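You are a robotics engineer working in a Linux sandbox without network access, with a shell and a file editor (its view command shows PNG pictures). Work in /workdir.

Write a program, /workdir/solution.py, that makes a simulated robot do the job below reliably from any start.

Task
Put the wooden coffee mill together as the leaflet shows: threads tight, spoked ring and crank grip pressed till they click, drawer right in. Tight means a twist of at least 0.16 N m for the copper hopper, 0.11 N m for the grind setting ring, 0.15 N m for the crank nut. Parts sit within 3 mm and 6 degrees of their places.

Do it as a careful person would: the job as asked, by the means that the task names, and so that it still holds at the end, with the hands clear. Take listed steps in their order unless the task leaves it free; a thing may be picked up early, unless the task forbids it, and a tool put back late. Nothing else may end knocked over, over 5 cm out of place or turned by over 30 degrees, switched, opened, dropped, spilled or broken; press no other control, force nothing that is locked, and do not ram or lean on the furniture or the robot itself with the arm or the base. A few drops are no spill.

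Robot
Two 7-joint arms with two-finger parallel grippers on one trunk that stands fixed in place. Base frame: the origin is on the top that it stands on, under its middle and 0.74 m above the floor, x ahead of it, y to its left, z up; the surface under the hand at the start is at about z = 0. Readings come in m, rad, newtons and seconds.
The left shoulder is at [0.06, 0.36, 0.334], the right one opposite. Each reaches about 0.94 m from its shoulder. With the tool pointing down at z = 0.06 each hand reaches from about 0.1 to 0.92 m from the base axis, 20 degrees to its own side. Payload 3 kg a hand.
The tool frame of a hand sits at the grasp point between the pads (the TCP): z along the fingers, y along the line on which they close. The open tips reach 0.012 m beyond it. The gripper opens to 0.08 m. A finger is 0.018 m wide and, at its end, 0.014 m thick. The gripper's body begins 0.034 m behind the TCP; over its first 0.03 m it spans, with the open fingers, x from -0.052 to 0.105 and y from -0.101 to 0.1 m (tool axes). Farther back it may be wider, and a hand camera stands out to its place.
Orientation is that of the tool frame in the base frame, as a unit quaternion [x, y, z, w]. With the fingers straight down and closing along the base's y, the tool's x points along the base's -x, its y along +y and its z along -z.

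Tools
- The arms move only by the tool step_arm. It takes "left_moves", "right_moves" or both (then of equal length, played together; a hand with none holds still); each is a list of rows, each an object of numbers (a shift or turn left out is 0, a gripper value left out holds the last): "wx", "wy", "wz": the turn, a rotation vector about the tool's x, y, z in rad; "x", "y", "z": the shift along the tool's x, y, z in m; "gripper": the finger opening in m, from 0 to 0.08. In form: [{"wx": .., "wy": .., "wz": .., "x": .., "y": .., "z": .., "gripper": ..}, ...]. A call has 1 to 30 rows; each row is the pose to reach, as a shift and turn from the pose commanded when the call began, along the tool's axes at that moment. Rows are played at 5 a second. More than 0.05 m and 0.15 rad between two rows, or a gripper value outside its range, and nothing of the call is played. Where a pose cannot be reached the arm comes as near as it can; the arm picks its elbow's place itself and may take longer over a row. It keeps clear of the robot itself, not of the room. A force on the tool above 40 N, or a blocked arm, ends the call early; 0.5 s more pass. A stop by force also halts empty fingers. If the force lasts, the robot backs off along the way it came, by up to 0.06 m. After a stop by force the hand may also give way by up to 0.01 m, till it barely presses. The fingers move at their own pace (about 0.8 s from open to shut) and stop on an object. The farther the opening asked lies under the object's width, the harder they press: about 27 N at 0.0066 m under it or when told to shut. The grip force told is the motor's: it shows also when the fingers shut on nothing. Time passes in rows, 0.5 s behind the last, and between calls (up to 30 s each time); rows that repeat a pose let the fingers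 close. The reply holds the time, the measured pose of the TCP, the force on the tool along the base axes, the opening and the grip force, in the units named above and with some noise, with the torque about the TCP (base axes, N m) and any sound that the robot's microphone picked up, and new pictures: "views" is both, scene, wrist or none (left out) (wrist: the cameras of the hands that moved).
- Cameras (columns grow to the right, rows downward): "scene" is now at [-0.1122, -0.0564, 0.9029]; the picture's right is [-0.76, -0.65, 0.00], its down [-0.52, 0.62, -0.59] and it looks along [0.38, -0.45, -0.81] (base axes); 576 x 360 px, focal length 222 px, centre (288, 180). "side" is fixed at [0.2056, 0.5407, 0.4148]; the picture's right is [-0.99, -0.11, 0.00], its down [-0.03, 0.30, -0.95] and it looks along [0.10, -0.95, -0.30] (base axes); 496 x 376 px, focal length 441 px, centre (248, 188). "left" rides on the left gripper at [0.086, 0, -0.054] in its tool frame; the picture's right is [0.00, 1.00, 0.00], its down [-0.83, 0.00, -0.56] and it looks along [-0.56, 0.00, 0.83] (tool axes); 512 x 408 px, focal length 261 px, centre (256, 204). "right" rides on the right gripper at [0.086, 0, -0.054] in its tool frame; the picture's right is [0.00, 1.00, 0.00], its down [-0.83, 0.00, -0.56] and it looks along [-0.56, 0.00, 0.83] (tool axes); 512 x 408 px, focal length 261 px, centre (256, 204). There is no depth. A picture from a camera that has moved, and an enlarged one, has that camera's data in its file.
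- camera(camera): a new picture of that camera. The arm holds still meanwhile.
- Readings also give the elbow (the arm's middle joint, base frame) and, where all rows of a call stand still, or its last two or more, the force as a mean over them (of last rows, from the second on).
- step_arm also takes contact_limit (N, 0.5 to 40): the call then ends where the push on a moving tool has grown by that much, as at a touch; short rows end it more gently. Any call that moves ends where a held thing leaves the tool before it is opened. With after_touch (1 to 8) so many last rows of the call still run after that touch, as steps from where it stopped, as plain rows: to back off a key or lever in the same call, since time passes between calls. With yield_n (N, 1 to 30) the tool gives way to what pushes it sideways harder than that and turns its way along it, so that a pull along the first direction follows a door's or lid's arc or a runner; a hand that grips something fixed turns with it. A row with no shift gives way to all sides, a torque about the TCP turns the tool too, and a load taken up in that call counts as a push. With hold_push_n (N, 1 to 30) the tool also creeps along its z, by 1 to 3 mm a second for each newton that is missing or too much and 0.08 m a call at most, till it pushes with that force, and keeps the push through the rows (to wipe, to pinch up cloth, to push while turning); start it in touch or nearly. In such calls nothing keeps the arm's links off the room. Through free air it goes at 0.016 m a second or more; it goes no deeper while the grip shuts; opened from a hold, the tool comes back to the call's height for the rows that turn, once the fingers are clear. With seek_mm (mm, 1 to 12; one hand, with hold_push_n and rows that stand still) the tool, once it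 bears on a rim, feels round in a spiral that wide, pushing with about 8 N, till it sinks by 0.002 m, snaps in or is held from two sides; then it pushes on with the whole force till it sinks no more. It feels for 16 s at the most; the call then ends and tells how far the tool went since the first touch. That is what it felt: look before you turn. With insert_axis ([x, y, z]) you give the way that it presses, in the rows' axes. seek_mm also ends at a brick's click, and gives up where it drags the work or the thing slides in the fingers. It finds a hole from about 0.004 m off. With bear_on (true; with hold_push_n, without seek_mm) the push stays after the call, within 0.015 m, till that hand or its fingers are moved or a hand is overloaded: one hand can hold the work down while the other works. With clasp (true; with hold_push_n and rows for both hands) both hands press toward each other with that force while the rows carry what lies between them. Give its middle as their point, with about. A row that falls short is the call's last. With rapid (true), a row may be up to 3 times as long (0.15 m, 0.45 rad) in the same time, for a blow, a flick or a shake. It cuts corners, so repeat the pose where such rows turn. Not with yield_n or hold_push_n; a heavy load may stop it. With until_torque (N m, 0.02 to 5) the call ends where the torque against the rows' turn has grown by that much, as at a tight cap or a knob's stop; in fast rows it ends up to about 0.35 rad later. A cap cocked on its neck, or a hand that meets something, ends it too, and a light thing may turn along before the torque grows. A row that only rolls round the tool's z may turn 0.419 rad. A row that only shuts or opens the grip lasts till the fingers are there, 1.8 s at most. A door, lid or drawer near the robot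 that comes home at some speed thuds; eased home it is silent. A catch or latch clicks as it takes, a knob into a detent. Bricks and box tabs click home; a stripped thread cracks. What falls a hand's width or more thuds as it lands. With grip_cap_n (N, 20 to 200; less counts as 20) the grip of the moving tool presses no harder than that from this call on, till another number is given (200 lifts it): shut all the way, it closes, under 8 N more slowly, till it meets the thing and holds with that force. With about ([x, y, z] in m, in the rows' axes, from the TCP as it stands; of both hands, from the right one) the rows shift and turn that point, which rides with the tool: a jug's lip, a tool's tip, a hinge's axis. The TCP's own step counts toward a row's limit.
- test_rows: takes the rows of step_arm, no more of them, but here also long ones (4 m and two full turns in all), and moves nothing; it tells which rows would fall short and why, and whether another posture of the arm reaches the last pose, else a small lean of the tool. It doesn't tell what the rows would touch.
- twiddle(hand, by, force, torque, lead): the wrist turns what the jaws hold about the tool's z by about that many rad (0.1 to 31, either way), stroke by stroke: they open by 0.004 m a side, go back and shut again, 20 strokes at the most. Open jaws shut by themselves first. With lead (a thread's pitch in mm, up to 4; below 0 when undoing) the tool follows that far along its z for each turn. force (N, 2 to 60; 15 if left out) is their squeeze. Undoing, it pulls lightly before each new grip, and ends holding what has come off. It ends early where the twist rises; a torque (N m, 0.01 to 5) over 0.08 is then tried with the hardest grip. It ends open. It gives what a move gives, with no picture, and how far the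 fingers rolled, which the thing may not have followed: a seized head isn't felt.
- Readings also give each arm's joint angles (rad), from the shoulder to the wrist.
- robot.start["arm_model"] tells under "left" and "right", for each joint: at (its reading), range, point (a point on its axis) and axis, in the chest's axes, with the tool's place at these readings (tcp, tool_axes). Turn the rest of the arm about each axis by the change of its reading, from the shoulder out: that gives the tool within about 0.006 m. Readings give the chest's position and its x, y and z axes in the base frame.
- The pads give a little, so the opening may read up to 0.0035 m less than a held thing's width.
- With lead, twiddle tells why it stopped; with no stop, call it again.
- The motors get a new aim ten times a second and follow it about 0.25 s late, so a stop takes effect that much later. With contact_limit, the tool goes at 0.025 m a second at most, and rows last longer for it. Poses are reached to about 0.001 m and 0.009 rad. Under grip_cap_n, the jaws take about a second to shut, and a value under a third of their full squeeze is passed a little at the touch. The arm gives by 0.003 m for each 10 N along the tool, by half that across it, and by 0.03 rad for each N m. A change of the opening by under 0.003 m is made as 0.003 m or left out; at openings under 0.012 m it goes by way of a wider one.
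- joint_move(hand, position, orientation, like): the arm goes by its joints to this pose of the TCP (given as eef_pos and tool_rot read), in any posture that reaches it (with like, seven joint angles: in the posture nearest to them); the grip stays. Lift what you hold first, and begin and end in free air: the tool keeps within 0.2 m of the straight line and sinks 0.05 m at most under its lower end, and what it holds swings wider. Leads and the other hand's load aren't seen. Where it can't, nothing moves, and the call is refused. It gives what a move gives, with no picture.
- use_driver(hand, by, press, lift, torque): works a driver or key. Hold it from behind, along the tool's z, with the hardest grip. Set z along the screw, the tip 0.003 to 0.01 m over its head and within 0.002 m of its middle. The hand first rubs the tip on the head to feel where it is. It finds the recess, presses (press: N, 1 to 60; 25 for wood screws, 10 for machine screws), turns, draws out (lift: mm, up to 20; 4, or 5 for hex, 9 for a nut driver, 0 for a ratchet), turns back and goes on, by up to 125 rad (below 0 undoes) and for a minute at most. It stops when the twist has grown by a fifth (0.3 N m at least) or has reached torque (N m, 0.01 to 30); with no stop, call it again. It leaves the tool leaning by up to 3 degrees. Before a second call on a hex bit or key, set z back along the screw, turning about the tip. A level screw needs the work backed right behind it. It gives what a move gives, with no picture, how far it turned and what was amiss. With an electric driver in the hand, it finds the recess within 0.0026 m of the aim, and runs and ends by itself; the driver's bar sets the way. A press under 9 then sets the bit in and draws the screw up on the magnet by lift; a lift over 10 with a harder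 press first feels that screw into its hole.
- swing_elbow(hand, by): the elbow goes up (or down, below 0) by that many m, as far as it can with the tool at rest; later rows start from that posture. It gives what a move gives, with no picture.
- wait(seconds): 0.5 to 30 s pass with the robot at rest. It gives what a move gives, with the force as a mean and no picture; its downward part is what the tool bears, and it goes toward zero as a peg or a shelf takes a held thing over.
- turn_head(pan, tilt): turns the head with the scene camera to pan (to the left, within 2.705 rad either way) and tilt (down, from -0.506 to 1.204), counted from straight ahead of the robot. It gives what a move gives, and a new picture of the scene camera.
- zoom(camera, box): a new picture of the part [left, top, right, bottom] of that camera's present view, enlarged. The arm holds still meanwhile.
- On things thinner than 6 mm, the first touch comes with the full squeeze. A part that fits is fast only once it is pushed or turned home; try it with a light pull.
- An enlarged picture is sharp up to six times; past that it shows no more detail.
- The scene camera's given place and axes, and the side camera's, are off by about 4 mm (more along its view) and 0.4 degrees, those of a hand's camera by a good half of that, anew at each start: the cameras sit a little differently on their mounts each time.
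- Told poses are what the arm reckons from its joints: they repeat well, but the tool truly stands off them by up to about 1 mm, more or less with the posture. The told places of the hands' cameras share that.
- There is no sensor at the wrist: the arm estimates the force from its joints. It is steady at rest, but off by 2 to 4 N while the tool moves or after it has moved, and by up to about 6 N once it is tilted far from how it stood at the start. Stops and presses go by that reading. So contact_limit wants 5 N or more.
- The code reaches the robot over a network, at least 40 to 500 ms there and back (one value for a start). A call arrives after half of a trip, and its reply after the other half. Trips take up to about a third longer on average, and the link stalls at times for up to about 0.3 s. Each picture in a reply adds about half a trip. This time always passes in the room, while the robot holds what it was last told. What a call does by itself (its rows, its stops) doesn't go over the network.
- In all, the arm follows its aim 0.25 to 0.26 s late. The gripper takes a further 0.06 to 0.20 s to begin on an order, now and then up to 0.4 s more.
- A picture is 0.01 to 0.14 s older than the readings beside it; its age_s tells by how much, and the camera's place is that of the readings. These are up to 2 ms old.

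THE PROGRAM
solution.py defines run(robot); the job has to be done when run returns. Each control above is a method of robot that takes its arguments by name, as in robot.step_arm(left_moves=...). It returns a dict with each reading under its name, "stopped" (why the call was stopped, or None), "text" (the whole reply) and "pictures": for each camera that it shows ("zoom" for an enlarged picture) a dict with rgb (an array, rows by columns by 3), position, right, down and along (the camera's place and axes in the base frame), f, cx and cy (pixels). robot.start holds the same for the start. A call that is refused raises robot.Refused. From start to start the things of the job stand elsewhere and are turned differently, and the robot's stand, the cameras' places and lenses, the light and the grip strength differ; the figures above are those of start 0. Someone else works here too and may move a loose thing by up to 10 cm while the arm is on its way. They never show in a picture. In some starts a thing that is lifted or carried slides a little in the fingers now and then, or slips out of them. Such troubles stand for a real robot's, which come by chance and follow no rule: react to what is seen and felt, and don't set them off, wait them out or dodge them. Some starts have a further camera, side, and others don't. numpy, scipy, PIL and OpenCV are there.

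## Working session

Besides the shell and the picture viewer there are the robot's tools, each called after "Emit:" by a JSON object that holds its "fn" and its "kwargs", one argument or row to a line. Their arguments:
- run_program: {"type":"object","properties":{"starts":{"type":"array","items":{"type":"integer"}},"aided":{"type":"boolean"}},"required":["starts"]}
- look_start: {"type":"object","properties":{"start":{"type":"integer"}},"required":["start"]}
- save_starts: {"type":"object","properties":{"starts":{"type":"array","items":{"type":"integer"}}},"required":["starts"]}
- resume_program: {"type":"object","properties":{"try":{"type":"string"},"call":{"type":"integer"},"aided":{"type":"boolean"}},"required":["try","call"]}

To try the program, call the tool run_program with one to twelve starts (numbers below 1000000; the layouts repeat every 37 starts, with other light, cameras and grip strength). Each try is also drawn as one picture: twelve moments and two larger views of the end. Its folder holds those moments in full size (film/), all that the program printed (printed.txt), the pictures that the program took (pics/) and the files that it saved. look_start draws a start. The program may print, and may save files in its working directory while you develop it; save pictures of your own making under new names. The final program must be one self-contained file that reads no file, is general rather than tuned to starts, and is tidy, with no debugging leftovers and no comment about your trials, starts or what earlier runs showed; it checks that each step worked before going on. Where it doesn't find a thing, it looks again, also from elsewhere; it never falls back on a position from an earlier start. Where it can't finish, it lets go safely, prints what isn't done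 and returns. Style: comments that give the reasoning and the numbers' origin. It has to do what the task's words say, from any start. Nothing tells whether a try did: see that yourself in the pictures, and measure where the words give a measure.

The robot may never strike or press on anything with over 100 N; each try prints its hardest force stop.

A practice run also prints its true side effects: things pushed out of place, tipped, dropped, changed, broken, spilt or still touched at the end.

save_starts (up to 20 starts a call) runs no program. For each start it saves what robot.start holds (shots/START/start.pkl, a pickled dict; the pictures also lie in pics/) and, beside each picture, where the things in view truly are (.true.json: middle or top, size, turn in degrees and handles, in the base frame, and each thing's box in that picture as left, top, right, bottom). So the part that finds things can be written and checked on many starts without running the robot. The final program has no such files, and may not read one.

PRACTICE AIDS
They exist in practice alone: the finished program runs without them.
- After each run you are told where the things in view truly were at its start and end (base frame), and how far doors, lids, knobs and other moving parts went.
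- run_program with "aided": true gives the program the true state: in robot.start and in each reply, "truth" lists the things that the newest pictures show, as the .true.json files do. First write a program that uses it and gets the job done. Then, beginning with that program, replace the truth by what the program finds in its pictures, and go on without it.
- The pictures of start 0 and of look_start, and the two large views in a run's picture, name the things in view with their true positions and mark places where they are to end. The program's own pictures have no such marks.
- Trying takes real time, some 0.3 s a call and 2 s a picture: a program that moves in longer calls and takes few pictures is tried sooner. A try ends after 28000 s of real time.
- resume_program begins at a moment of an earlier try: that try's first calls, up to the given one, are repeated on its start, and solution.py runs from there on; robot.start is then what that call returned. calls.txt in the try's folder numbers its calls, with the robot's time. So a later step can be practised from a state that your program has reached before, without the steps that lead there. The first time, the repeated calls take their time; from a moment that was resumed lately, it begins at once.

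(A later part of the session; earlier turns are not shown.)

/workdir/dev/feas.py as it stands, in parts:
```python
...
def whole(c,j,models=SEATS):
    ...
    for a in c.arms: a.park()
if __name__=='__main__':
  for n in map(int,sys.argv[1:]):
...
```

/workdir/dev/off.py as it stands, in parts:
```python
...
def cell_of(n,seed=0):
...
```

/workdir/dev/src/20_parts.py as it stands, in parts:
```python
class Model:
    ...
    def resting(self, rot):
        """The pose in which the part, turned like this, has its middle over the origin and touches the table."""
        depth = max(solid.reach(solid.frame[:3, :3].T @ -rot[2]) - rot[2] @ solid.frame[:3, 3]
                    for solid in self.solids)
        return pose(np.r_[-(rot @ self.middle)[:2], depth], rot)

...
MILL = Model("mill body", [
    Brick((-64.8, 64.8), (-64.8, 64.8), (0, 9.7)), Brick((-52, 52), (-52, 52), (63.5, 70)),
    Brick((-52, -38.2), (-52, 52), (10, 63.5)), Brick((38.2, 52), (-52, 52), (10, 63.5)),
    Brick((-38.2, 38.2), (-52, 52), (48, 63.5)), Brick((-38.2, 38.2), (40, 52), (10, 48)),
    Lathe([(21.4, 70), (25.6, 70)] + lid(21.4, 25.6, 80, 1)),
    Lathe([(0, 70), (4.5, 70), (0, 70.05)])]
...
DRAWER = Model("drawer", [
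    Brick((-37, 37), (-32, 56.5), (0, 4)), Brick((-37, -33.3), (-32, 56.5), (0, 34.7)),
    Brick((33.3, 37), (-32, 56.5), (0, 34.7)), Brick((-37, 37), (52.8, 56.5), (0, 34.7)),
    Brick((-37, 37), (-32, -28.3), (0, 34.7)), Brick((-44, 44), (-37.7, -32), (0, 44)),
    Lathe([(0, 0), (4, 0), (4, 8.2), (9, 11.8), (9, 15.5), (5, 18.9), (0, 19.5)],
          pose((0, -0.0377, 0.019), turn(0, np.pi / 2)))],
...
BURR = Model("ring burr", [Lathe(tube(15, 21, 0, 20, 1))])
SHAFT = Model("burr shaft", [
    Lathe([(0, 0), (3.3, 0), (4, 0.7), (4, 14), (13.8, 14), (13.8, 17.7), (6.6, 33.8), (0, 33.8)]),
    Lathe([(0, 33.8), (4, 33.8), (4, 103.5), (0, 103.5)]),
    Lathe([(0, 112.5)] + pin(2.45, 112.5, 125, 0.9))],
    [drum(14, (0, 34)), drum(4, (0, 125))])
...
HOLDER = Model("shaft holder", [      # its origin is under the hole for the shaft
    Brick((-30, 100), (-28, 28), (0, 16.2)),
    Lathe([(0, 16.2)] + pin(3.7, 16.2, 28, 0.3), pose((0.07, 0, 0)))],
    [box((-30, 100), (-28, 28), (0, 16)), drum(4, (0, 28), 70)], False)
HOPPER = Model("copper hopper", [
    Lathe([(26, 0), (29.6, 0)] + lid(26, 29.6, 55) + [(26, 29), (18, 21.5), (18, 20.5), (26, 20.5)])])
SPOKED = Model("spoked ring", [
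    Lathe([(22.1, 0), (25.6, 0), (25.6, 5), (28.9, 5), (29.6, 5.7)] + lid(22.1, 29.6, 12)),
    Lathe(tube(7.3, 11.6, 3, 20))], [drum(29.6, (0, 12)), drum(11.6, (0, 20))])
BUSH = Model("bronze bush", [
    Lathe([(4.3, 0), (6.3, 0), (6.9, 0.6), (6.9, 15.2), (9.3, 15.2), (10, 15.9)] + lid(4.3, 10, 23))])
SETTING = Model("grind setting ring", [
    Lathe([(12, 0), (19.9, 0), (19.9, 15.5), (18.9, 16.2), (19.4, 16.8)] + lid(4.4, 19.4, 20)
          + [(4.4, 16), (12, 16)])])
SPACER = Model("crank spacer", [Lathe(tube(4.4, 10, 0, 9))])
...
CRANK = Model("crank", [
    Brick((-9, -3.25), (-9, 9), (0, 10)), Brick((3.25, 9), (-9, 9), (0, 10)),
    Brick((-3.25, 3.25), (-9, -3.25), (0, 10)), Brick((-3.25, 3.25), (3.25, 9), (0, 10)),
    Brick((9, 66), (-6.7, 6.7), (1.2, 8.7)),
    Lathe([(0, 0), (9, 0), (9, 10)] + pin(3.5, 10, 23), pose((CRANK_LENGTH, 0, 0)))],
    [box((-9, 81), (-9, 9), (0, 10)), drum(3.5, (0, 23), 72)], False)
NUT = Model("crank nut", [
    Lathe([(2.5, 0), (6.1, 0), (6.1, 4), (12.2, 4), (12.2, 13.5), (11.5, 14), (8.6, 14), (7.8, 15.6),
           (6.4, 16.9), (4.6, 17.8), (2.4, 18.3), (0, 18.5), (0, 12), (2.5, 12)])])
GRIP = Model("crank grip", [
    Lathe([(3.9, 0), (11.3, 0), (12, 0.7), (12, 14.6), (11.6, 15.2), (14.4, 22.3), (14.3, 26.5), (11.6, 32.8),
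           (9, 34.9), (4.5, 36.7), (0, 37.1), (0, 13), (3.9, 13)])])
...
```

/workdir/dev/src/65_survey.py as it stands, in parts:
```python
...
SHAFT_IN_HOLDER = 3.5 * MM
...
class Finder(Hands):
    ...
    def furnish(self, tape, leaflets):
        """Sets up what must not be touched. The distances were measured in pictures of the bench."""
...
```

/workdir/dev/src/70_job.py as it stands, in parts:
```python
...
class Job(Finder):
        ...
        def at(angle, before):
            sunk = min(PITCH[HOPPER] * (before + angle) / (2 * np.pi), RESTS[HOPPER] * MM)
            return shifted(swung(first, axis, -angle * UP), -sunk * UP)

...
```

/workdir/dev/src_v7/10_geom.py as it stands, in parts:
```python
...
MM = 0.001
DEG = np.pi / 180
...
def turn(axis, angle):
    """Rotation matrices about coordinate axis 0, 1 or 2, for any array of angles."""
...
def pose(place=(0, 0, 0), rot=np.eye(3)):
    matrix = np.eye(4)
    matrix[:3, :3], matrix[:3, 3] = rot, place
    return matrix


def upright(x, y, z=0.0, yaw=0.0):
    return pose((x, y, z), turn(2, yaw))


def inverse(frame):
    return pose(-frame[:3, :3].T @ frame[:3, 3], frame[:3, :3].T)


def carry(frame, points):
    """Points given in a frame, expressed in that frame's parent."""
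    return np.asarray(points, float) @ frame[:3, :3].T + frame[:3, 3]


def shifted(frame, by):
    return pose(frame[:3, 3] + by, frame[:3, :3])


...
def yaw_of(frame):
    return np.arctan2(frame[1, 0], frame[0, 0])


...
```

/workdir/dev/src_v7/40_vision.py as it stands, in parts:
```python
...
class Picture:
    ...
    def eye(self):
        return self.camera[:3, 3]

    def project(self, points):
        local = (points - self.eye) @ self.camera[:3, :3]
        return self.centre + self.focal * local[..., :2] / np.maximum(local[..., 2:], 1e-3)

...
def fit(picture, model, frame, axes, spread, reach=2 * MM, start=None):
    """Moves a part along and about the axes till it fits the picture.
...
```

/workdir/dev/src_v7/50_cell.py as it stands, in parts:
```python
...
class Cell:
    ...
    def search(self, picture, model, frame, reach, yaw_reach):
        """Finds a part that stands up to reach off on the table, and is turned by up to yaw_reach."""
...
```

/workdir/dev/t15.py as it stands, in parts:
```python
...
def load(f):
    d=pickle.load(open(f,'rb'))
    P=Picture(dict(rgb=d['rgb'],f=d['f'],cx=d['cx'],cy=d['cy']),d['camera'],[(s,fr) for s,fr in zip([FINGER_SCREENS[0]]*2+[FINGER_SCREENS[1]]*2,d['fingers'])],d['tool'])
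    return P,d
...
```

View /workdir/dev/o.png

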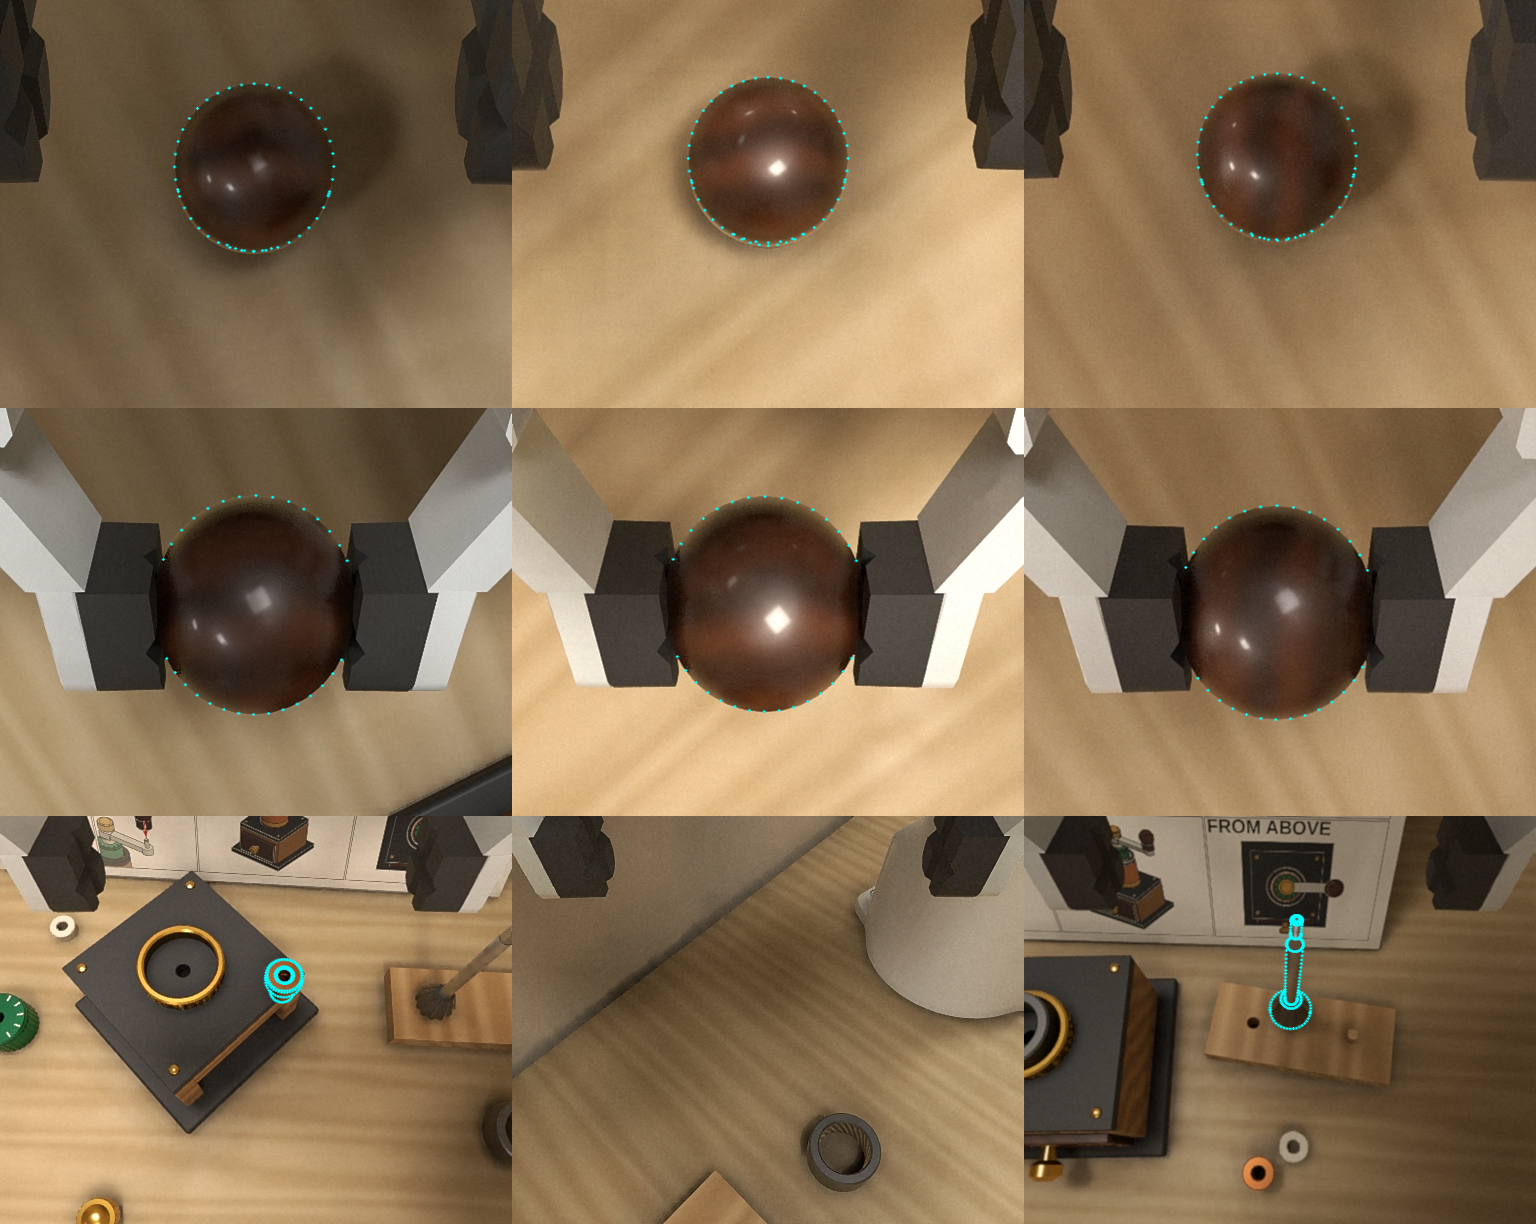

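```bash
cd /workdir; cat > dev/feas2.py <<'E'
from feas import *
ORDER=[MILL,HOLDER,DRAWER,BURR,SHAFT,HOPPER,SPOKED,BUSH,SETTING,SPACER,CRANK,NUT,GRIP]
def from_log(run,flip=0):
    n=int(run.split('start')[1]); c,j=cell_of(n%37); log=open(f'/workdir/runs/{run}/printed.txt').read()
    line=re.search(r'SURVEY tape (\S+) head error \[(.*?)\] (.*)',log); he=np.array(line[2].split(),float)*MM
    for m,item in zip(ORDER,line[3].split(';')):
        a=re.search(r'\[(.*?)\] y(\S+) t(\S+)',item); xy=np.array(a[1].split(),float)*MM; yaw=float(a[2])*DEG+np.pi*flip*(m is MILL)
        f=upright(0,0,0,yaw)@(m.resting(m.on_side) if float(a[3])>30 else np.eye(4))
        if float(a[3])>30: f=upright(0,0,0,yaw-yaw_of(f))@f
        f[:2,3]+=xy-carry(f,m.middle)[:2]; f[2,3]+=SHAFT_IN_HOLDER*(m is SHAFT); c.things[m].frame=f
    ls=[shifted(upright(*(np.array(a[1].split(),float)*MM),float(a[2])*DEG),he) for a in re.finditer(r'leaflet at \[(.*?)\] yaw (\S+)',log)][:2]
    j.furnish(float(line[1]),ls); return c,j
if __name__=='__main__':
  for arg in sys.argv[1:]:
    run,_,flip=arg.partition(':'); print('=== ',run); t0=time.time(); c,j=from_log(run,bool(flip))
    try: whole(c,j); print('RESULT',run,FAILS or 'ok','%.0fs'%(time.time()-t0),c.mill.middle,flush=True)
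    except Exception as e: print('RESULT',run,'FAIL',repr(e)); traceback.print_exc(file=sys.stdout)
    FAILS.clear()
E
(timeout 560 python3 dev/feas2.py 044_start19 044_start2:1 > dev/a.log 2>&1 &) ; timeout 560 python3 dev/feas2.py 044_start5 044_start16 044_start36:1 > dev/b.log 2>&1; sleep 5; grep -hE "RESULT|MOCK|move |Error" dev/a.log dev/b.log | cut -c1-200
```

```text
[0]   move ring burr left cost 1.0+0.8 w42 pitch 0 skew 0 in way [] [ 0.21 -0.13] -> [0.29 0.  ] 5.8s
[13]   move grind setting ring left cost 1.1+0.4 w40 pitch 0 skew 0 in way [] [ 0.28 -0.12] -> [0.38 0.03] 4.1s
[51]   move crank spacer None [ 0.5  -0.18] -> None 56.3s
[59]   move crank spacer right cost 4.1+1.1 w20 pitch -10 skew 0 in way [] [ 0.5  -0.18] -> [ 0.21 -0.03] 2.0s
[286]   move crank grip left cost 2.9+1.1 w37 pitch 0 skew 0 in way [] [0.19 0.1 ] -> [0.29 0.  ] 9.9s
[300]   move crank grip right cost 3.8+1.3 w29 pitch -35 skew 0 in way [] [0.3  0.01] -> [0.29 0.01] 2.2s
RESULT 044_start19 ok 166s [ 0.37 -0.13  0.04]
[362]   move drawer right cost 2.5+1.8 w74 pitch -15 skew 0 in way [] [ 0.21 -0.53] -> [ 0.13 -0.12] 3.1s
[400]   move ring burr right cost 3.5+0.6 w42 pitch 45 skew 0 in way [] [ 0.21 -0.37] -> [ 0.39 -0.62] 4.6s
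[596]   move crank nut left cost 1.1+1.3 w24 pitch 20 skew 0 in way [] [ 0.34 -0.07] -> [ 0.45 -0.19] 2.3s
[635]   move crank grip left cost 3.2+1.2 w29 pitch -35 skew 0 in way [] [ 0.25 -0.09] -> [ 0.44 -0.18] 1.6s
RESULT 044_start2 ok 85s [ 0.43 -0.32  0.04]
[43]   move ring burr right cost 3.7+1.6 w42 pitch 55 skew 0 in way [] [ 0.16 -0.45] -> [ 0.29 -0.71] 2.8s
[215]   move crank right cost 2.9+2.3 w7 pitch 59 skew 0 in way [] [ 0.24 -0.33] -> [ 0.46 -0.21] 2.1s
[267]   move crank grip left cost 6.5+2.3 w29 pitch -90 skew 0 in way [] [ 0.2  -0.14] -> [ 0.46 -0.26] 1.0s
[281]   move crank grip right cost 2.3+2.6 w29 pitch -35 skew 0 in way [] [ 0.48 -0.27] -> [ 0.46 -0.26] 1.8s
RESULT 044_start5 ok 143s [ 0.43 -0.42  0.04]
[336]   move grind setting ring left cost 0.9+0.9 w40 pitch 0 skew 0 in way [] [ 0.26 -0.13] -> [0.26 0.01] 5.4s
[496]   move bronze bush right cost 6.2+1.1 w20 pitch -90 skew 0 in way [] [ 0.49 -0.31] -> [0.34 0.03] 1.2s
[599]   move crank grip left cost 3.1+0.8 w37 pitch 0 skew 0 in way [] [0.26 0.17] -> [0.33 0.04] 1.5s
[614]   move crank grip right cost 2.5+1.2 w29 pitch -35 skew 0 in way [] [0.34 0.02] -> [0.33 0.04] 2.3s
RESULT 044_start16 ok 73s [ 0.43 -0.12  0.04]
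[669]   move grind setting ring left cost 0.7+0.7 w40 pitch 0 skew 0 in way [] [ 0.32 -0.01] -> [ 0.26 -0.01] 2.8s
[917]   move crank grip left cost 2.1+1.4 w29 pitch -35 skew 0 in way [] [0.13 0.09] -> [0.27 0.01] 2.6s
RESULT 044_start36 ok 66s [ 0.36 -0.13  0.04]
```

```bash
cd /workdir; cat > dev/t27.py <<'E'
from t15 import *
P,d=load('runs/044_start16/fit095.pkl'); fr=d['items'][0][1]
FL=pose((0,0,.055),turn(1,np.pi))
def prof(P,fr):
    e=carry(inverse(fr),P.eye); a=np.arctan2(e[1],e[0])+np.linspace(-1,1,15)
    zs=np.arange(1,55,2)*MM
    pts=np.stack(np.broadcast_arrays(.0296*np.cos(a),.0296*np.sin(a),zs[:,None]),-1)
    t=P.at(P.tone,P.project(carry(fr,pts)))
    return np.median(t[...,0]-t[...,1],1)
print(prof(P,fr).round(2))
P2,d2=load('runs/044_start16/fit094.pkl'); print(prof(P2,d2['items'][0][1]).round(2))
for run in sorted(glob.glob('/workdir/runs/044_start*'))[:5]:
    for m in re.finditer(r'fit(\d+) copper hopper at .* tilt 0.0 share (0.[789]\d)',open(run+'/printed.txt').read()):
        P,d=load(f'{run}/fit{m[1]}.pkl')
        if d['items'][0][1][2,3]<.01: print(run[-7:],m[2],prof(P,d['items'][0][1]).round(2))
E
timeout 100 python3 dev/t27.py; sed -n '/^class Model/,/^def joined/p' dev/src/20_parts.py
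```

```text
[0.49 0.35 0.31 0.3  0.3  0.3  0.48 0.47 0.47 0.47 0.47 0.46 0.47 0.46 0.46 0.46 0.46 0.46 0.46 0.46 0.46 0.46 0.47 0.47 0.46 0.46 0.46]
[0.45 0.38 0.31 0.31 0.29 0.33 0.47 0.48 0.5  0.49 0.49 0.49 0.49 0.49 0.49 0.49 0.49 0.49 0.49 0.48 0.49 0.48 0.49 0.48 0.49 0.48 0.47]
_start1 0.85 [0.29 0.29 0.29 0.29 0.29 0.3  0.29 0.29 0.29 0.29 0.29 0.29 0.28 0.3  0.29 0.29 0.32 0.33 0.36 0.36 0.41 0.44 0.45 0.47 0.48 0.49 0.49]
_start1 0.85 [0.27 0.28 0.28 0.28 0.3  0.3  0.3  0.3  0.3  0.3  0.31 0.3  0.3  0.29 0.3  0.3  0.32 0.32 0.33 0.34 0.36 0.37 0.36 0.38 0.38 0.43 0.43]
_start1 0.88 [0.5  0.49 0.49 0.48 0.49 0.49 0.5  0.5  0.5  0.49 0.5  0.51 0.51 0.5  0.5  0.5  0.48 0.5  0.52 0.5  0.49 0.49 0.48 0.49 0.47 0.46 0.45]
start19 0.87 [0.22 0.21 0.22 0.23 0.23 0.23 0.26 0.27 0.27 0.27 0.34 0.34 0.34 0.34 0.37 0.37 0.42 0.43 0.43 0.47 0.44 0.45 0.48 0.41 0.47 0.44 0.41]
_start2 0.88 [0.08 0.08 0.07 0.07 0.07 0.07 0.08 0.09 0.09 0.08 0.08 0.15 0.15 0.1  0.28 0.28 0.36 0.36 0.29 0.45 0.45 0.49 0.49 0.48 0.49 0.47 0.44]
_start2 0.85 [0.49 0.5  0.51 0.51 0.5  0.5  0.51 0.5  0.5  0.5  0.5  0.5  0.49 0.49 0.49 0.5  0.49 0.49 0.48 0.5  0.49 0.48 0.48 0.48 0.47 0.45 0.42]
start20 0.84 [0.5  0.5  0.5  0.49 0.5  0.5  0.5  0.5  0.5  0.5  0.5  0.49 0.5  0.5  0.49 0.5  0.5  0.51 0.51 0.51 0.51 0.5  0.51 0.5  0.48 0.48 0.47]
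start20 0.83 [0.52 0.52 0.51 0.52 0.51 0.51 0.51 0.51 0.51 0.51 0.51 0.51 0.52 0.52 0.52 0.51 0.51 0.51 0.51 0.51 0.5  0.5  0.48 0.48 0.48 0.46 0.44]
start20 0.83 [0.51 0.52 0.51 0.51 0.51 0.5  0.49 0.49 0.5  0.51 0.51 0.5  0.5  0.5  0.5  0.5  0.5  0.49 0.48 0.5  0.47 0.46 0.44 0.46 0.45 0.43 0.42]
class Model:
    """The shape of a part. Its origin is under its middle as it stands upright."""

    def __init__(self, name, solids, bulk=None, round_=True):
        self.name, self.solids, self.round = name, solids, round_
        self.skin = np.vstack([carry(solid.frame, solid.skin()) for solid in solids])
        self.low, self.high = self.skin.min(0), self.skin.max(0)
        self.middle, self.size = (self.low + self.high) / 2, norm(self.high - self.low)
        self.radius, self.height = norm(self.skin[:, :2]).max(), self.high[2]
        if round_:
            self.middle[:2] = 0
            self.size = np.hypot(2 * self.radius, self.height)
        # As an obstacle it is a few blocks, as a load a few balls.
        self.bulk = bulk or [round_block(np.eye(4), self.radius, (0, self.height))]
        cells = np.unique(np.round(self.skin / 0.025), axis=0, return_inverse=True)[1].ravel()
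        groups = [self.skin[cells == k] for k in range(cells.max() + 1)]
        self.balls = np.array([[*g.mean(0), norm(g - g.mean(0)).max() + MM] for g in groups])

    def resting(self, rot):
        """The pose in which the part, turned like this, has its middle over the origin and touches the table."""
        depth = max(solid.reach(solid.frame[:3, :3].T @ -rot[2]) - rot[2] @ solid.frame[:3, 3]
                    for solid in self.solids)
        return pose(np.r_[-(rot @ self.middle)[:2], depth], rot)

    @property
    def on_side(self):
        """How a round part is turned when it has fallen over: with its middle as low as can be."""
        return min(turn(1, np.arange(70, 110) * DEG), key=lambda rot: carry(self.resting(rot), self.middle)[2])


def joined(name, members):
```

```bash
cd /workdir && ls && ls dev && cat dev/build.sh && cat dev/x10.py && wc -l dev/src/*.py
```

```text
dev
pics
runs
shots
solution.py
start0
stats.py
stats.txt
stats2.py
a.log
all.sh
b.log
build.sh
cal.py
col.py
col2.py
e1.py
e2.py
e3.py
ed.py
err.py
f0.txt
f1.txt
feas.py
feas2.py
hooks.py
kin0.py
land.py
landz.py
lay0.png
lay1.png
layouts.py
leaf.png
lib.py
lk.py
meas.py
mem.sh
mkstate.py
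mont.py
o.png
o1.png
o2.png
o3.png
off.py
open.pkl
ortho.py
p.sh
pics.py
poses.pkl
s.sh
sct.py
sct2.py
self.pkl
src
src_v1
src_v2
src_v3
src_v4
src_v5
src_v6
src_v7
st.py
state.py
strips.pkl
sv.py
svt.py
t.py
t10.py
t11.py
t12.py
t13.py
t14.py
t15.py
t16.py
t17.py
t18.py
t19.py
t2.py
t20.py
t21.py
t22.py
t23.py
t24.py
t25.py
t26.py
t27.py
t3.py
t4.py
t5.py
t6.py
t7.py
t8.py
t9.py
tile.py
tint.py
truth.py
unf.py
wire.py
wire2.py
x1.py
x10.py
x11.py
x12.py
x13.py
x14.py
x2.py
x3.py
x4.py
x5.py
x6.py
x7.py
x8.py
x9.py
x_cell.py
x_kin.py
x_lib.py
#!/bin/sh
# build.sh            -> final program;  build.sh FILE... -> development build with hooks and the given files
cd /workdir
if [ $# -eq 0 ]; then cat dev/src/*.py > solution.py; else cat dev/src/*.py dev/hooks.py "$@" > solution.py; fi
python3 -m py_compile solution.py && rm -rf __pycache__
# unaided whole job with logging
def brief(t): return '%s %s y%.0f t%.0f'%(t.model.name.split()[-1][:6],(t.middle[:2]*1e3).round(0),yaw_of(t.frame)/DEG,tilt_of(t.frame)/DEG)
def quiet(f):
    def g(*a,**k):
        q=getattr(DEV,'quiet',0); DEV.quiet=1; DEV.shares=[]
        try: return f(*a,**k)
        finally: DEV.quiet=q
    return g
_fi=quiet(Finder.find_in)
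def find_in(s,scan,thing,viewer):
    f,m=_fi(s,scan,thing,viewer); DEV.found.append('%s %.2f'%(thing.model.name.split()[-1][:5],m)+(' t%.0f'%(tilt_of(f)/DEG) if f is not None and tilt_of(f)>.3 else '')); DEV.items+=[(thing.model,f)]*bool(f is not None and m>.5); return f,m
Finder.find_in=find_in
_si=Finder.search_in
def search_in(s,P,viewer=None,*a):
    DEV.found=[]; DEV.items=[]; t=time.time(); sc=_si(s,P,viewer,*a); overlay(P,DEV.items,'scan')
    say('scan fit%03d'%DEV.pic,viewer and viewer.side,' '.join(DEV.found),'| missing',[str(t) for t in s.missing()],'%.0fs'%(time.time()-t)); return sc
Finder.search_in=search_in
_sv=Finder.survey
def survey(s):
    _sv(s); say('SURVEY tape %.3f head error'%s.cell.tape,s.cell.head_error*1e3,'; '.join(brief(t) for t in s.cell.standing()))
Finder.survey=survey
_sq=Job.see_square
def see_square(s):
    _sq(s); say('square %.1f'%(s.square/DEG))
Job.see_square=see_square
_sg=Job.see_guide
def see_guide(s,a,seat):
    f=_sg(s,a,seat); (f!=seat).any() and say('  guide',(f-seat)[:3,3]*1e3,'turn %.0f'%(wrap(yaw_of(f)-yaw_of(seat))/DEG)); return f
Job.see_guide=see_guide
_gap=Job.see_gap
def see_gap(s,t,*a):
    g=_gap(s,t,*a); say('GAP',t,'%.1f'%(g*1e3)); return g
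Job.see_gap=see_gap
_lo=Job.lower_on
def lower_on(s,t):
    a=_lo(s,t); say('  landed',t,s.foot(a)*1e3); return a
Job.lower_on=lower_on
_ps=Job.persist
def persist(s,step,*a):
    if step!=s.close_catches or s.cell.open_catches: say('=====',step.__name__,*a,'t %.0f'%s.cell.reply['t'],'real %.0f'%(time.time()-DEV.t0))
    return _ps(s,step,*a)
_c2=Cell.call
def call2(s,name,**k):
    if time.time()-DEV.t0>LIMIT: raise RuntimeError('dev time limit')
    return _c2(s,name,**k)
Cell.call=call2; LIMIT=4300
Job.persist=persist
_fh=Job.free_hands
def free_hands(s):
    s.cell.call('camera',camera='scene')
    for a in s.cell.arms:
        if abs(a.joints-REST).max()>.1: s.cell.call('camera',camera=a.side)
    _fh(s)
Job.free_hands=free_hands
def run(robot):
    DEV.verbose=False
    try: Job(Cell(robot)).run()
    except Exception: traceback.print_exc(file=__import__('sys').stdout,limit=-3)
    say('END real %.0f'%(time.time()-DEV.t0),'cpu %.0f'%time.process_time(),'MB',__import__('resource').getrusage(0).ru_maxrss//1024); print('.'*2400)
   159 dev/src/10_geom.py
   131 dev/src/15_solids.py
   160 dev/src/20_parts.py
   400 dev/src/30_arm.py
   209 dev/src/40_vision.py
   122 dev/src/45_scan.py
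   158 dev/src/50_cell.py
   244 dev/src/55_planning.py
   238 dev/src/60_handling.py
   299 dev/src/65_survey.py
   606 dev/src/70_job.py
  2726 total
```

```bash
cd /workdir && cp -r dev/src dev/src_v8 && sh dev/build.sh dev/x10.py && wc -l solution.py
```

```text
2868 solution.py
```

Emit:
{"fn": "run_program", "kwargs": {
  "starts": [42,73,39,56,53,61,41,43,47,48,49,63]
}}

```text
start 42: the program ran to its end; ended at 1680 s after 558 calls; force stops 0; side effects: none; picture: runs/045_start42/film.png
truly, at the start (base frame, m): wooden coffee mill middle [0.43, -0.422, 0.04], turned -81.0 degrees; grounds drawer middle [0.197, -0.573, 0.022], turned -70.0 degrees; ring burr middle [0.158, -0.451, 0.01], turned 66.0 degrees; burr shaft middle [0.365, -0.546, 0.066], turned -81.0 degrees; bronze bush middle [0.333, -0.607, 0.012], turned 2.0 degrees; crank spacer middle [0.27, -0.198, 0.004], turned 86.0 degrees; mill crank middle [0.22, -0.3, 0.012], turned 121.0 degrees; copper hopper middle [0.445, -0.247, 0.028], turned -96.0 degrees; spoked bearing ring middle [0.454, -0.161, 0.01], turned 22.0 degrees; grind setting ring middle [0.334, -0.253, 0.01], turned 102.0 degrees; crank nut middle [0.456, -0.55, 0.009], turned -44.0 degrees; crank grip middle [0.223, -0.133, 0.014], turned 118.0 degrees; leaflet middle [0.624, 0.135, 0.133], turned -90.0 degrees; walnut post middle [0.475, 0.13, 0.074], turned -90.0 degrees; mesh filter middle [0.44, -0.05, 0.032], turned -90.0 degrees; shaft holder middle [0.37, -0.58, 0.014], turned -81.0 degrees
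truly, at the end (base frame, m): wooden coffee mill middle [0.432, -0.425, 0.04], turned -117.0 degrees; grounds drawer middle [0.414, -0.416, 0.032], turned -117.0 degrees; ring burr middle [0.433, -0.425, 0.08], turned 42.0 degrees; burr shaft middle [0.432, -0.425, 0.121], turned -127.0 degrees; bronze bush middle [0.432, -0.425, 0.136], turned 104.0 degrees; crank spacer middle [0.432, -0.425, 0.156], turned -77.0 degrees; mill crank middle [0.416, -0.458, 0.172], turned -117.0 degrees; copper hopper middle [0.432, -0.425, 0.097], turned 175.0 degrees; spoked bearing ring middle [0.432, -0.425, 0.13], turned 87.0 degrees; grind setting ring middle [0.432, -0.425, 0.142], turned -41.0 degrees; crank nut middle [0.432, -0.426, 0.18], turned 53.0 degrees; crank grip middle [0.4, -0.49, 0.189], turned -131.0 degrees
aw -117.0 tilt 0.9 share 0.90 
The coffee mill is put together.
[551] END real 2602 cpu 364 MB 253
...............................................................................................................................................................................................................................................................................................................................................................................................................................................................................................................................................................................................................................................................................................................................................................................................................................................................................................................................................................................................................................................................................................................................................................................................................................................................................................................................................................................................................................................................................................................................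.................................................................................................................................................................................................................................................................................................................................................................................................................................................................................................................................................................................................................................................................................................................................................................................................................................................................................................................................................................

start 73: the program ran to its end; ended at 1560 s after 504 calls; force stops 0; side effects: none; picture: runs/045_start73/film.png
truly, at the start (base frame, m): wooden coffee mill middle [0.362, -0.13, 0.04], turned 173.0 degrees; grounds drawer middle [0.253, -0.399, 0.022], turned 29.0 degrees; ring burr middle [0.181, -0.073, 0.01], turned -17.0 degrees; burr shaft middle [0.457, -0.277, 0.066], turned -115.0 degrees; bronze bush middle [0.253, -0.113, 0.012], turned 176.0 degrees; crank spacer middle [0.179, 0.023, 0.004], turned -99.0 degrees; mill crank middle [0.293, 0.069, 0.012], turned -4.0 degrees; copper hopper middle [0.165, -0.216, 0.028], turned -14.0 degrees; spoked bearing ring middle [0.496, 0.134, 0.01], turned -79.0 degrees; grind setting ring middle [0.325, -0.009, 0.01], turned -92.0 degrees; crank nut middle [0.431, 0.04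, 0.009], turned -131.0 degrees; crank grip middle [0.146, 0.088, 0.014], turned 78.0 degrees; leaflet middle [0.613, -0.146, 0.133], turned -92.0 degrees; mesh filter middle [0.44, 0.25, 0.032], turned -90.0 degrees; shaft holder middle [0.442, -0.309, 0.014], turned -115.0 degrees; teal dripper middle [0.31, 0.239, 0.033], turned -90.0 degrees
truly, at the end (base frame, m): wooden coffee mill middle [0.363, -0.132, 0.04], turned 167.0 degrees; grounds drawer middle [0.367, -0.112, 0.032], turned 167.0 degrees; ring burr middle [0.363, -0.133, 0.08], turned -70.0 degrees; burr shaft middle [0.363, -0.132, 0.121], turned 69.0 degrees; bronze bush middle [0.363, -0.132, 0.136], turned -45.0 degrees; crank spacer middle [0.363, -0.132, 0.156], turned 140.0 degrees; mill crank middle [0.327, -0.125, 0.173], turned 168.0 degrees; copper hopper middle [0.363, -0.132, 0.097], turned -79.0 degrees; spoked bearing ring middle [0.363, -0.132, 0.13], turned 3.0 degrees; grind setting ring middle [0.363, -0.132, 0.142], turned 49.0 degrees; crank nut middle [0.362, -0.132, 0.18], turned -94.0 degrees; crank grip middle [0.292, -0.117, 0.189], turned -45.0 degrees
yaw 166.9 tilt 0.8 share 0.90 
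The coffee mill is put together.
[498] END real 2229 cpu 273 MB 221
............................................................................................................................................................................................................................................................................................................................................................................................................................................................................................................................................................................................................................................................................................................................................................................................................................................................................................................................................................................................................................................................................................................................................................................................................................................................................................................................................................................................................................................................................................................................................................................................................................................................................................................................................................................................................................................................................................................................................................................................................................................................................................................................................................................................................................................................................................................................................................................................................................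....................................................................

start 39: the program ran to its end; ended at 1750 s after 570 calls; force stops 0; side effects: none; picture: runs/045_start39/film.png
truly, at the start (base frame, m): wooden coffee mill middle [0.427, -0.321, 0.04], turned -94.0 degrees; grounds drawer middle [0.208, -0.535, 0.022], turned 137.0 degrees; ring burr middle [0.209, -0.368, 0.01], turned 57.0 degrees; burr shaft middle [0.394, -0.45, 0.066], turned -99.0 degrees; bronze bush middle [0.483, -0.431, 0.012], turned 82.0 degrees; crank spacer middle [0.362, -0.218, 0.004], turned 109.0 degrees; mill crank middle [0.202, -0.235, 0.012], turned 139.0 degrees; copper hopper middle [0.451, -0.189, 0.028], turned -101.0 degrees; spoked bearing ring middle [0.43, -0.06, 0.01], turned 58.0 degrees; grind setting ring middle [0.287, -0.208, 0.01], turned -37.0 degrees; crank nut middle [0.34, -0.065, 0.009], turned -110.0 degrees; crank grip middle [0.248, -0.11, 0.014], turned 8.0 degrees; shaft holder middle [0.389, -0.485, 0.014], turned -99.0 degrees; leaflet middle [0.622, -0.29, 0.133], turned -89.0 degrees; mesh filter middle [0.44, 0.05, 0.032], turned -90.0 degrees; leaflet middle [0.624, 0.235, 0.133], turned -90.0 degrees
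truly, at the end (base frame, m): wooden coffee mill middle [0.429, -0.323, 0.04], turned -96.0 degrees; grounds drawer middle [0.408, -0.32, 0.032], turned -96.0 degrees; ring burr middle [0.428, -0.322, 0.08], turned -139.0 degrees; burr shaft middle [0.429, -0.323, 0.121], turned -105.0 degrees; bronze bush middle [0.428, -0.323, 0.136], turned -150.0 degrees; crank spacer middle [0.428, -0.323, 0.156], turned 131.0 degrees; mill crank middle [0.425, -0.359, 0.172], turned -96.0 degrees; copper hopper middle [0.429, -0.323, 0.097], turned -169.0 degrees; spoked bearing ring middle [0.429, -0.323, 0.13], turned 6.0 degrees; grind setting ring middle [0.429, -0.323, 0.142], turned -150.0 degrees; crank nut middle [0.428, -0.323, 0.181], turned 39.0 degrees; crank grip middle [0.421, -0.395, 0.189], turned 51.0 degrees
yaw -96.0 tilt 0.4 share 0.91 
The coffee mill is put together.
[566] END real 2550 cpu 343 MB 214
.............................................................................................................................................................................................................................................................................................................................................................................................................................................................................................................................................................................................................................................................................................................................................................................................................................................................................................................................................................................................................................................................................................................................................................................................................................................................................................................................................................................................................................................................................................................................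...................................................................................................................................................................................................................................................................................................................................................................................................................................................................................................................................................................................................................................................................................................................................................................................................................................................................................................................................................................

start 56: the program ran to its end; ended at 1545 s after 612 calls; force stops 1, the hardest at 40 N; side effects: none; picture: runs/045_start56/film.png
truly, at the start (base frame, m): wooden coffee mill middle [0.4, -0.125, 0.04], turned -90.0 degrees; grounds drawer middle [0.231, -0.241, 0.022], turned -81.0 degrees; ring burr middle [0.213, -0.128, 0.01], turned -110.0 degrees; burr shaft middle [0.469, -0.273, 0.066], turned -88.0 degrees; bronze bush middle [0.514, -0.381, 0.012], turned 107.0 degrees; crank spacer middle [0.504, -0.177, 0.004], turned 96.0 degrees; mill crank middle [0.144, -0.103, 0.012], turned -78.0 degrees; copper hopper middle [0.303, 0.1, 0.028], turned 143.0 degrees; spoked bearing ring middle [0.468, 0.141, 0.01], turned 149.0 degrees; grind setting ring middle [0.282, -0.114, 0.01], turned -78.0 degrees; crank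 nut middle [0.458, -0.002, 0.009], turned -65.0 degrees; crank grip middle [0.206, 0.114, 0.014], turned 135.0 degrees; leaflet middle [0.624, -0.12, 0.133], turned -90.0 degrees; shaft holder middle [0.471, -0.307, 0.014], turned -88.0 degrees; mesh filter middle [0.44, 0.25, 0.032], turned -90.0 degrees
truly, at the end (base frame, m): wooden coffee mill middle [0.373, -0.128, 0.04], turned -96.0 degrees; grounds drawer middle [0.352, -0.126, 0.032], turned -96.0 degrees; ring burr middle [0.373, -0.129, 0.08], turned 94.0 degrees; burr shaft middle [0.373, -0.128, 0.121], turned 165.0 degrees; bronze bush middle [0.373, -0.128, 0.136], turned -14.0 degrees; crank spacer middle [0.373, -0.129, 0.156], turned 156.0 degrees; mill crank middle [0.37, -0.165, 0.172], turned -96.0 degrees; copper hopper middle [0.373, -0.128, 0.097], turned 114.0 degrees; spoked bearing ring middle [0.373, -0.128, 0.13], turned 114.0 degrees; grind setting ring middle [0.373, -0.128, 0.142], turned 174.0 degrees; crank nut middle [0.373, -0.129, 0.181], turned -143.0 degrees; crank grip middle [0.366, -0.201, 0.189], turned -43.0 degrees
yaw -96.1 tilt 0.2 share 0.91 
The coffee mill is put together.
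[602] END real 2470 cpu 370 MB 220
.............................................................................................................................................................................................................................................................................................................................................................................................................................................................................................................................................................................................................................................................................................................................................................................................................................................................................................................................................................................................................................................................................................................................................................................................................................................................................................................................................................................................................................................................................................................................................................................................................................................................................................................................................................................................................................................................................................................................................................................................................................................................................................................................................................................................................................................................................................................................................................................................................................................................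...................................

start 53: the program ran to its end; ended at 1397 s after 543 calls; force stops 0; side effects: none; picture: runs/045_start53/film.png
truly, at the start (base frame, m): wooden coffee mill middle [0.436, -0.118, 0.04], turned -93.0 degrees; grounds drawer middle [0.295, -0.351, 0.022], turned 116.0 degrees; ring burr middle [0.261, -0.201, 0.01], turned -17.0 degrees; burr shaft middle [0.474, -0.247, 0.066], turned -107.0 degrees; bronze bush middle [0.497, -0.314, 0.009], turned -107.0 degrees; crank spacer middle [0.492, 0.077, 0.004], turned -108.0 degrees; mill crank middle [0.193, -0.102, 0.012], turned 96.0 degrees; copper hopper middle [0.459, 0.007, 0.028], turned -159.0 degrees; spoked bearing ring middle [0.363, 0.007, 0.01], turned 101.0 degrees; grind setting ring middle [0.261, -0.129, 0.01], turned 65.0 degrees; crank nut middle [0.344, -0.235, 0.009], turned -125.0 degrees; crank grip middle [0.279, 0.164, 0.014], turned 73.0 degrees; leaflet middle [0.624, -0.12, 0.133], turned -90.0 degrees; mesh filter middle [0.44, 0.25, 0.032], turned -90.0 degrees; shaft holder middle [0.464, -0.281, 0.014], turned -107.0 degrees; teal dripper middle [0.31, 0.239, 0.033], turned -90.0 degrees
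truly, at the end (base frame, m): wooden coffee mill middle [0.438, -0.118, 0.04], turned -98.0 degrees; grounds drawer middle [0.417, -0.114, 0.032], turned -98.0 degrees; ring burr middle [0.437, -0.118, 0.08], turned -75.0 degrees; burr shaft middle [0.438, -0.118, 0.121], turned -105.0 degrees; bronze bush middle [0.437, -0.118, 0.136], turned 161.0 degrees; crank spacer middle [0.437, -0.118, 0.156], turned 13.0 degrees; mill crank middle [0.432, -0.154, 0.172], turned -98.0 degrees; copper hopper middle [0.438, -0.118, 0.097], turned 52.0 degrees; spoked bearing ring middle [0.438, -0.118, 0.13], turned -14.0 degrees; grind setting ring middle [0.438, -0.118, 0.142], turned -48.0 degrees; crank nut middle [0.437, -0.119, 0.181], turned 143.0 degrees; crank grip middle [0.427, -0.19, 0.189], turned 49.0 degrees
yaw -97.8 tilt 0.8 share 0.90 
The coffee mill is put together.
[534] END real 2147 cpu 279 MB 213
................................................................................................................................................................................................................................................................................................................................................................................................................................................................................................................................................................................................................................................................................................................................................................................................................................................................................................................................................................................................................................................................................................................................................................................................................................................................................................................................................................................................................................................................................................................................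................................................................................................................................................................................................................................................................................................................................................................................................................................................................................................................................................................................................................................................................................................................................................................................................................................................................................................................................................................

start 61: the program ran to its end; ended at 1493 s after 493 calls; force stops 0; side effects: none; picture: runs/045_start61/film.png
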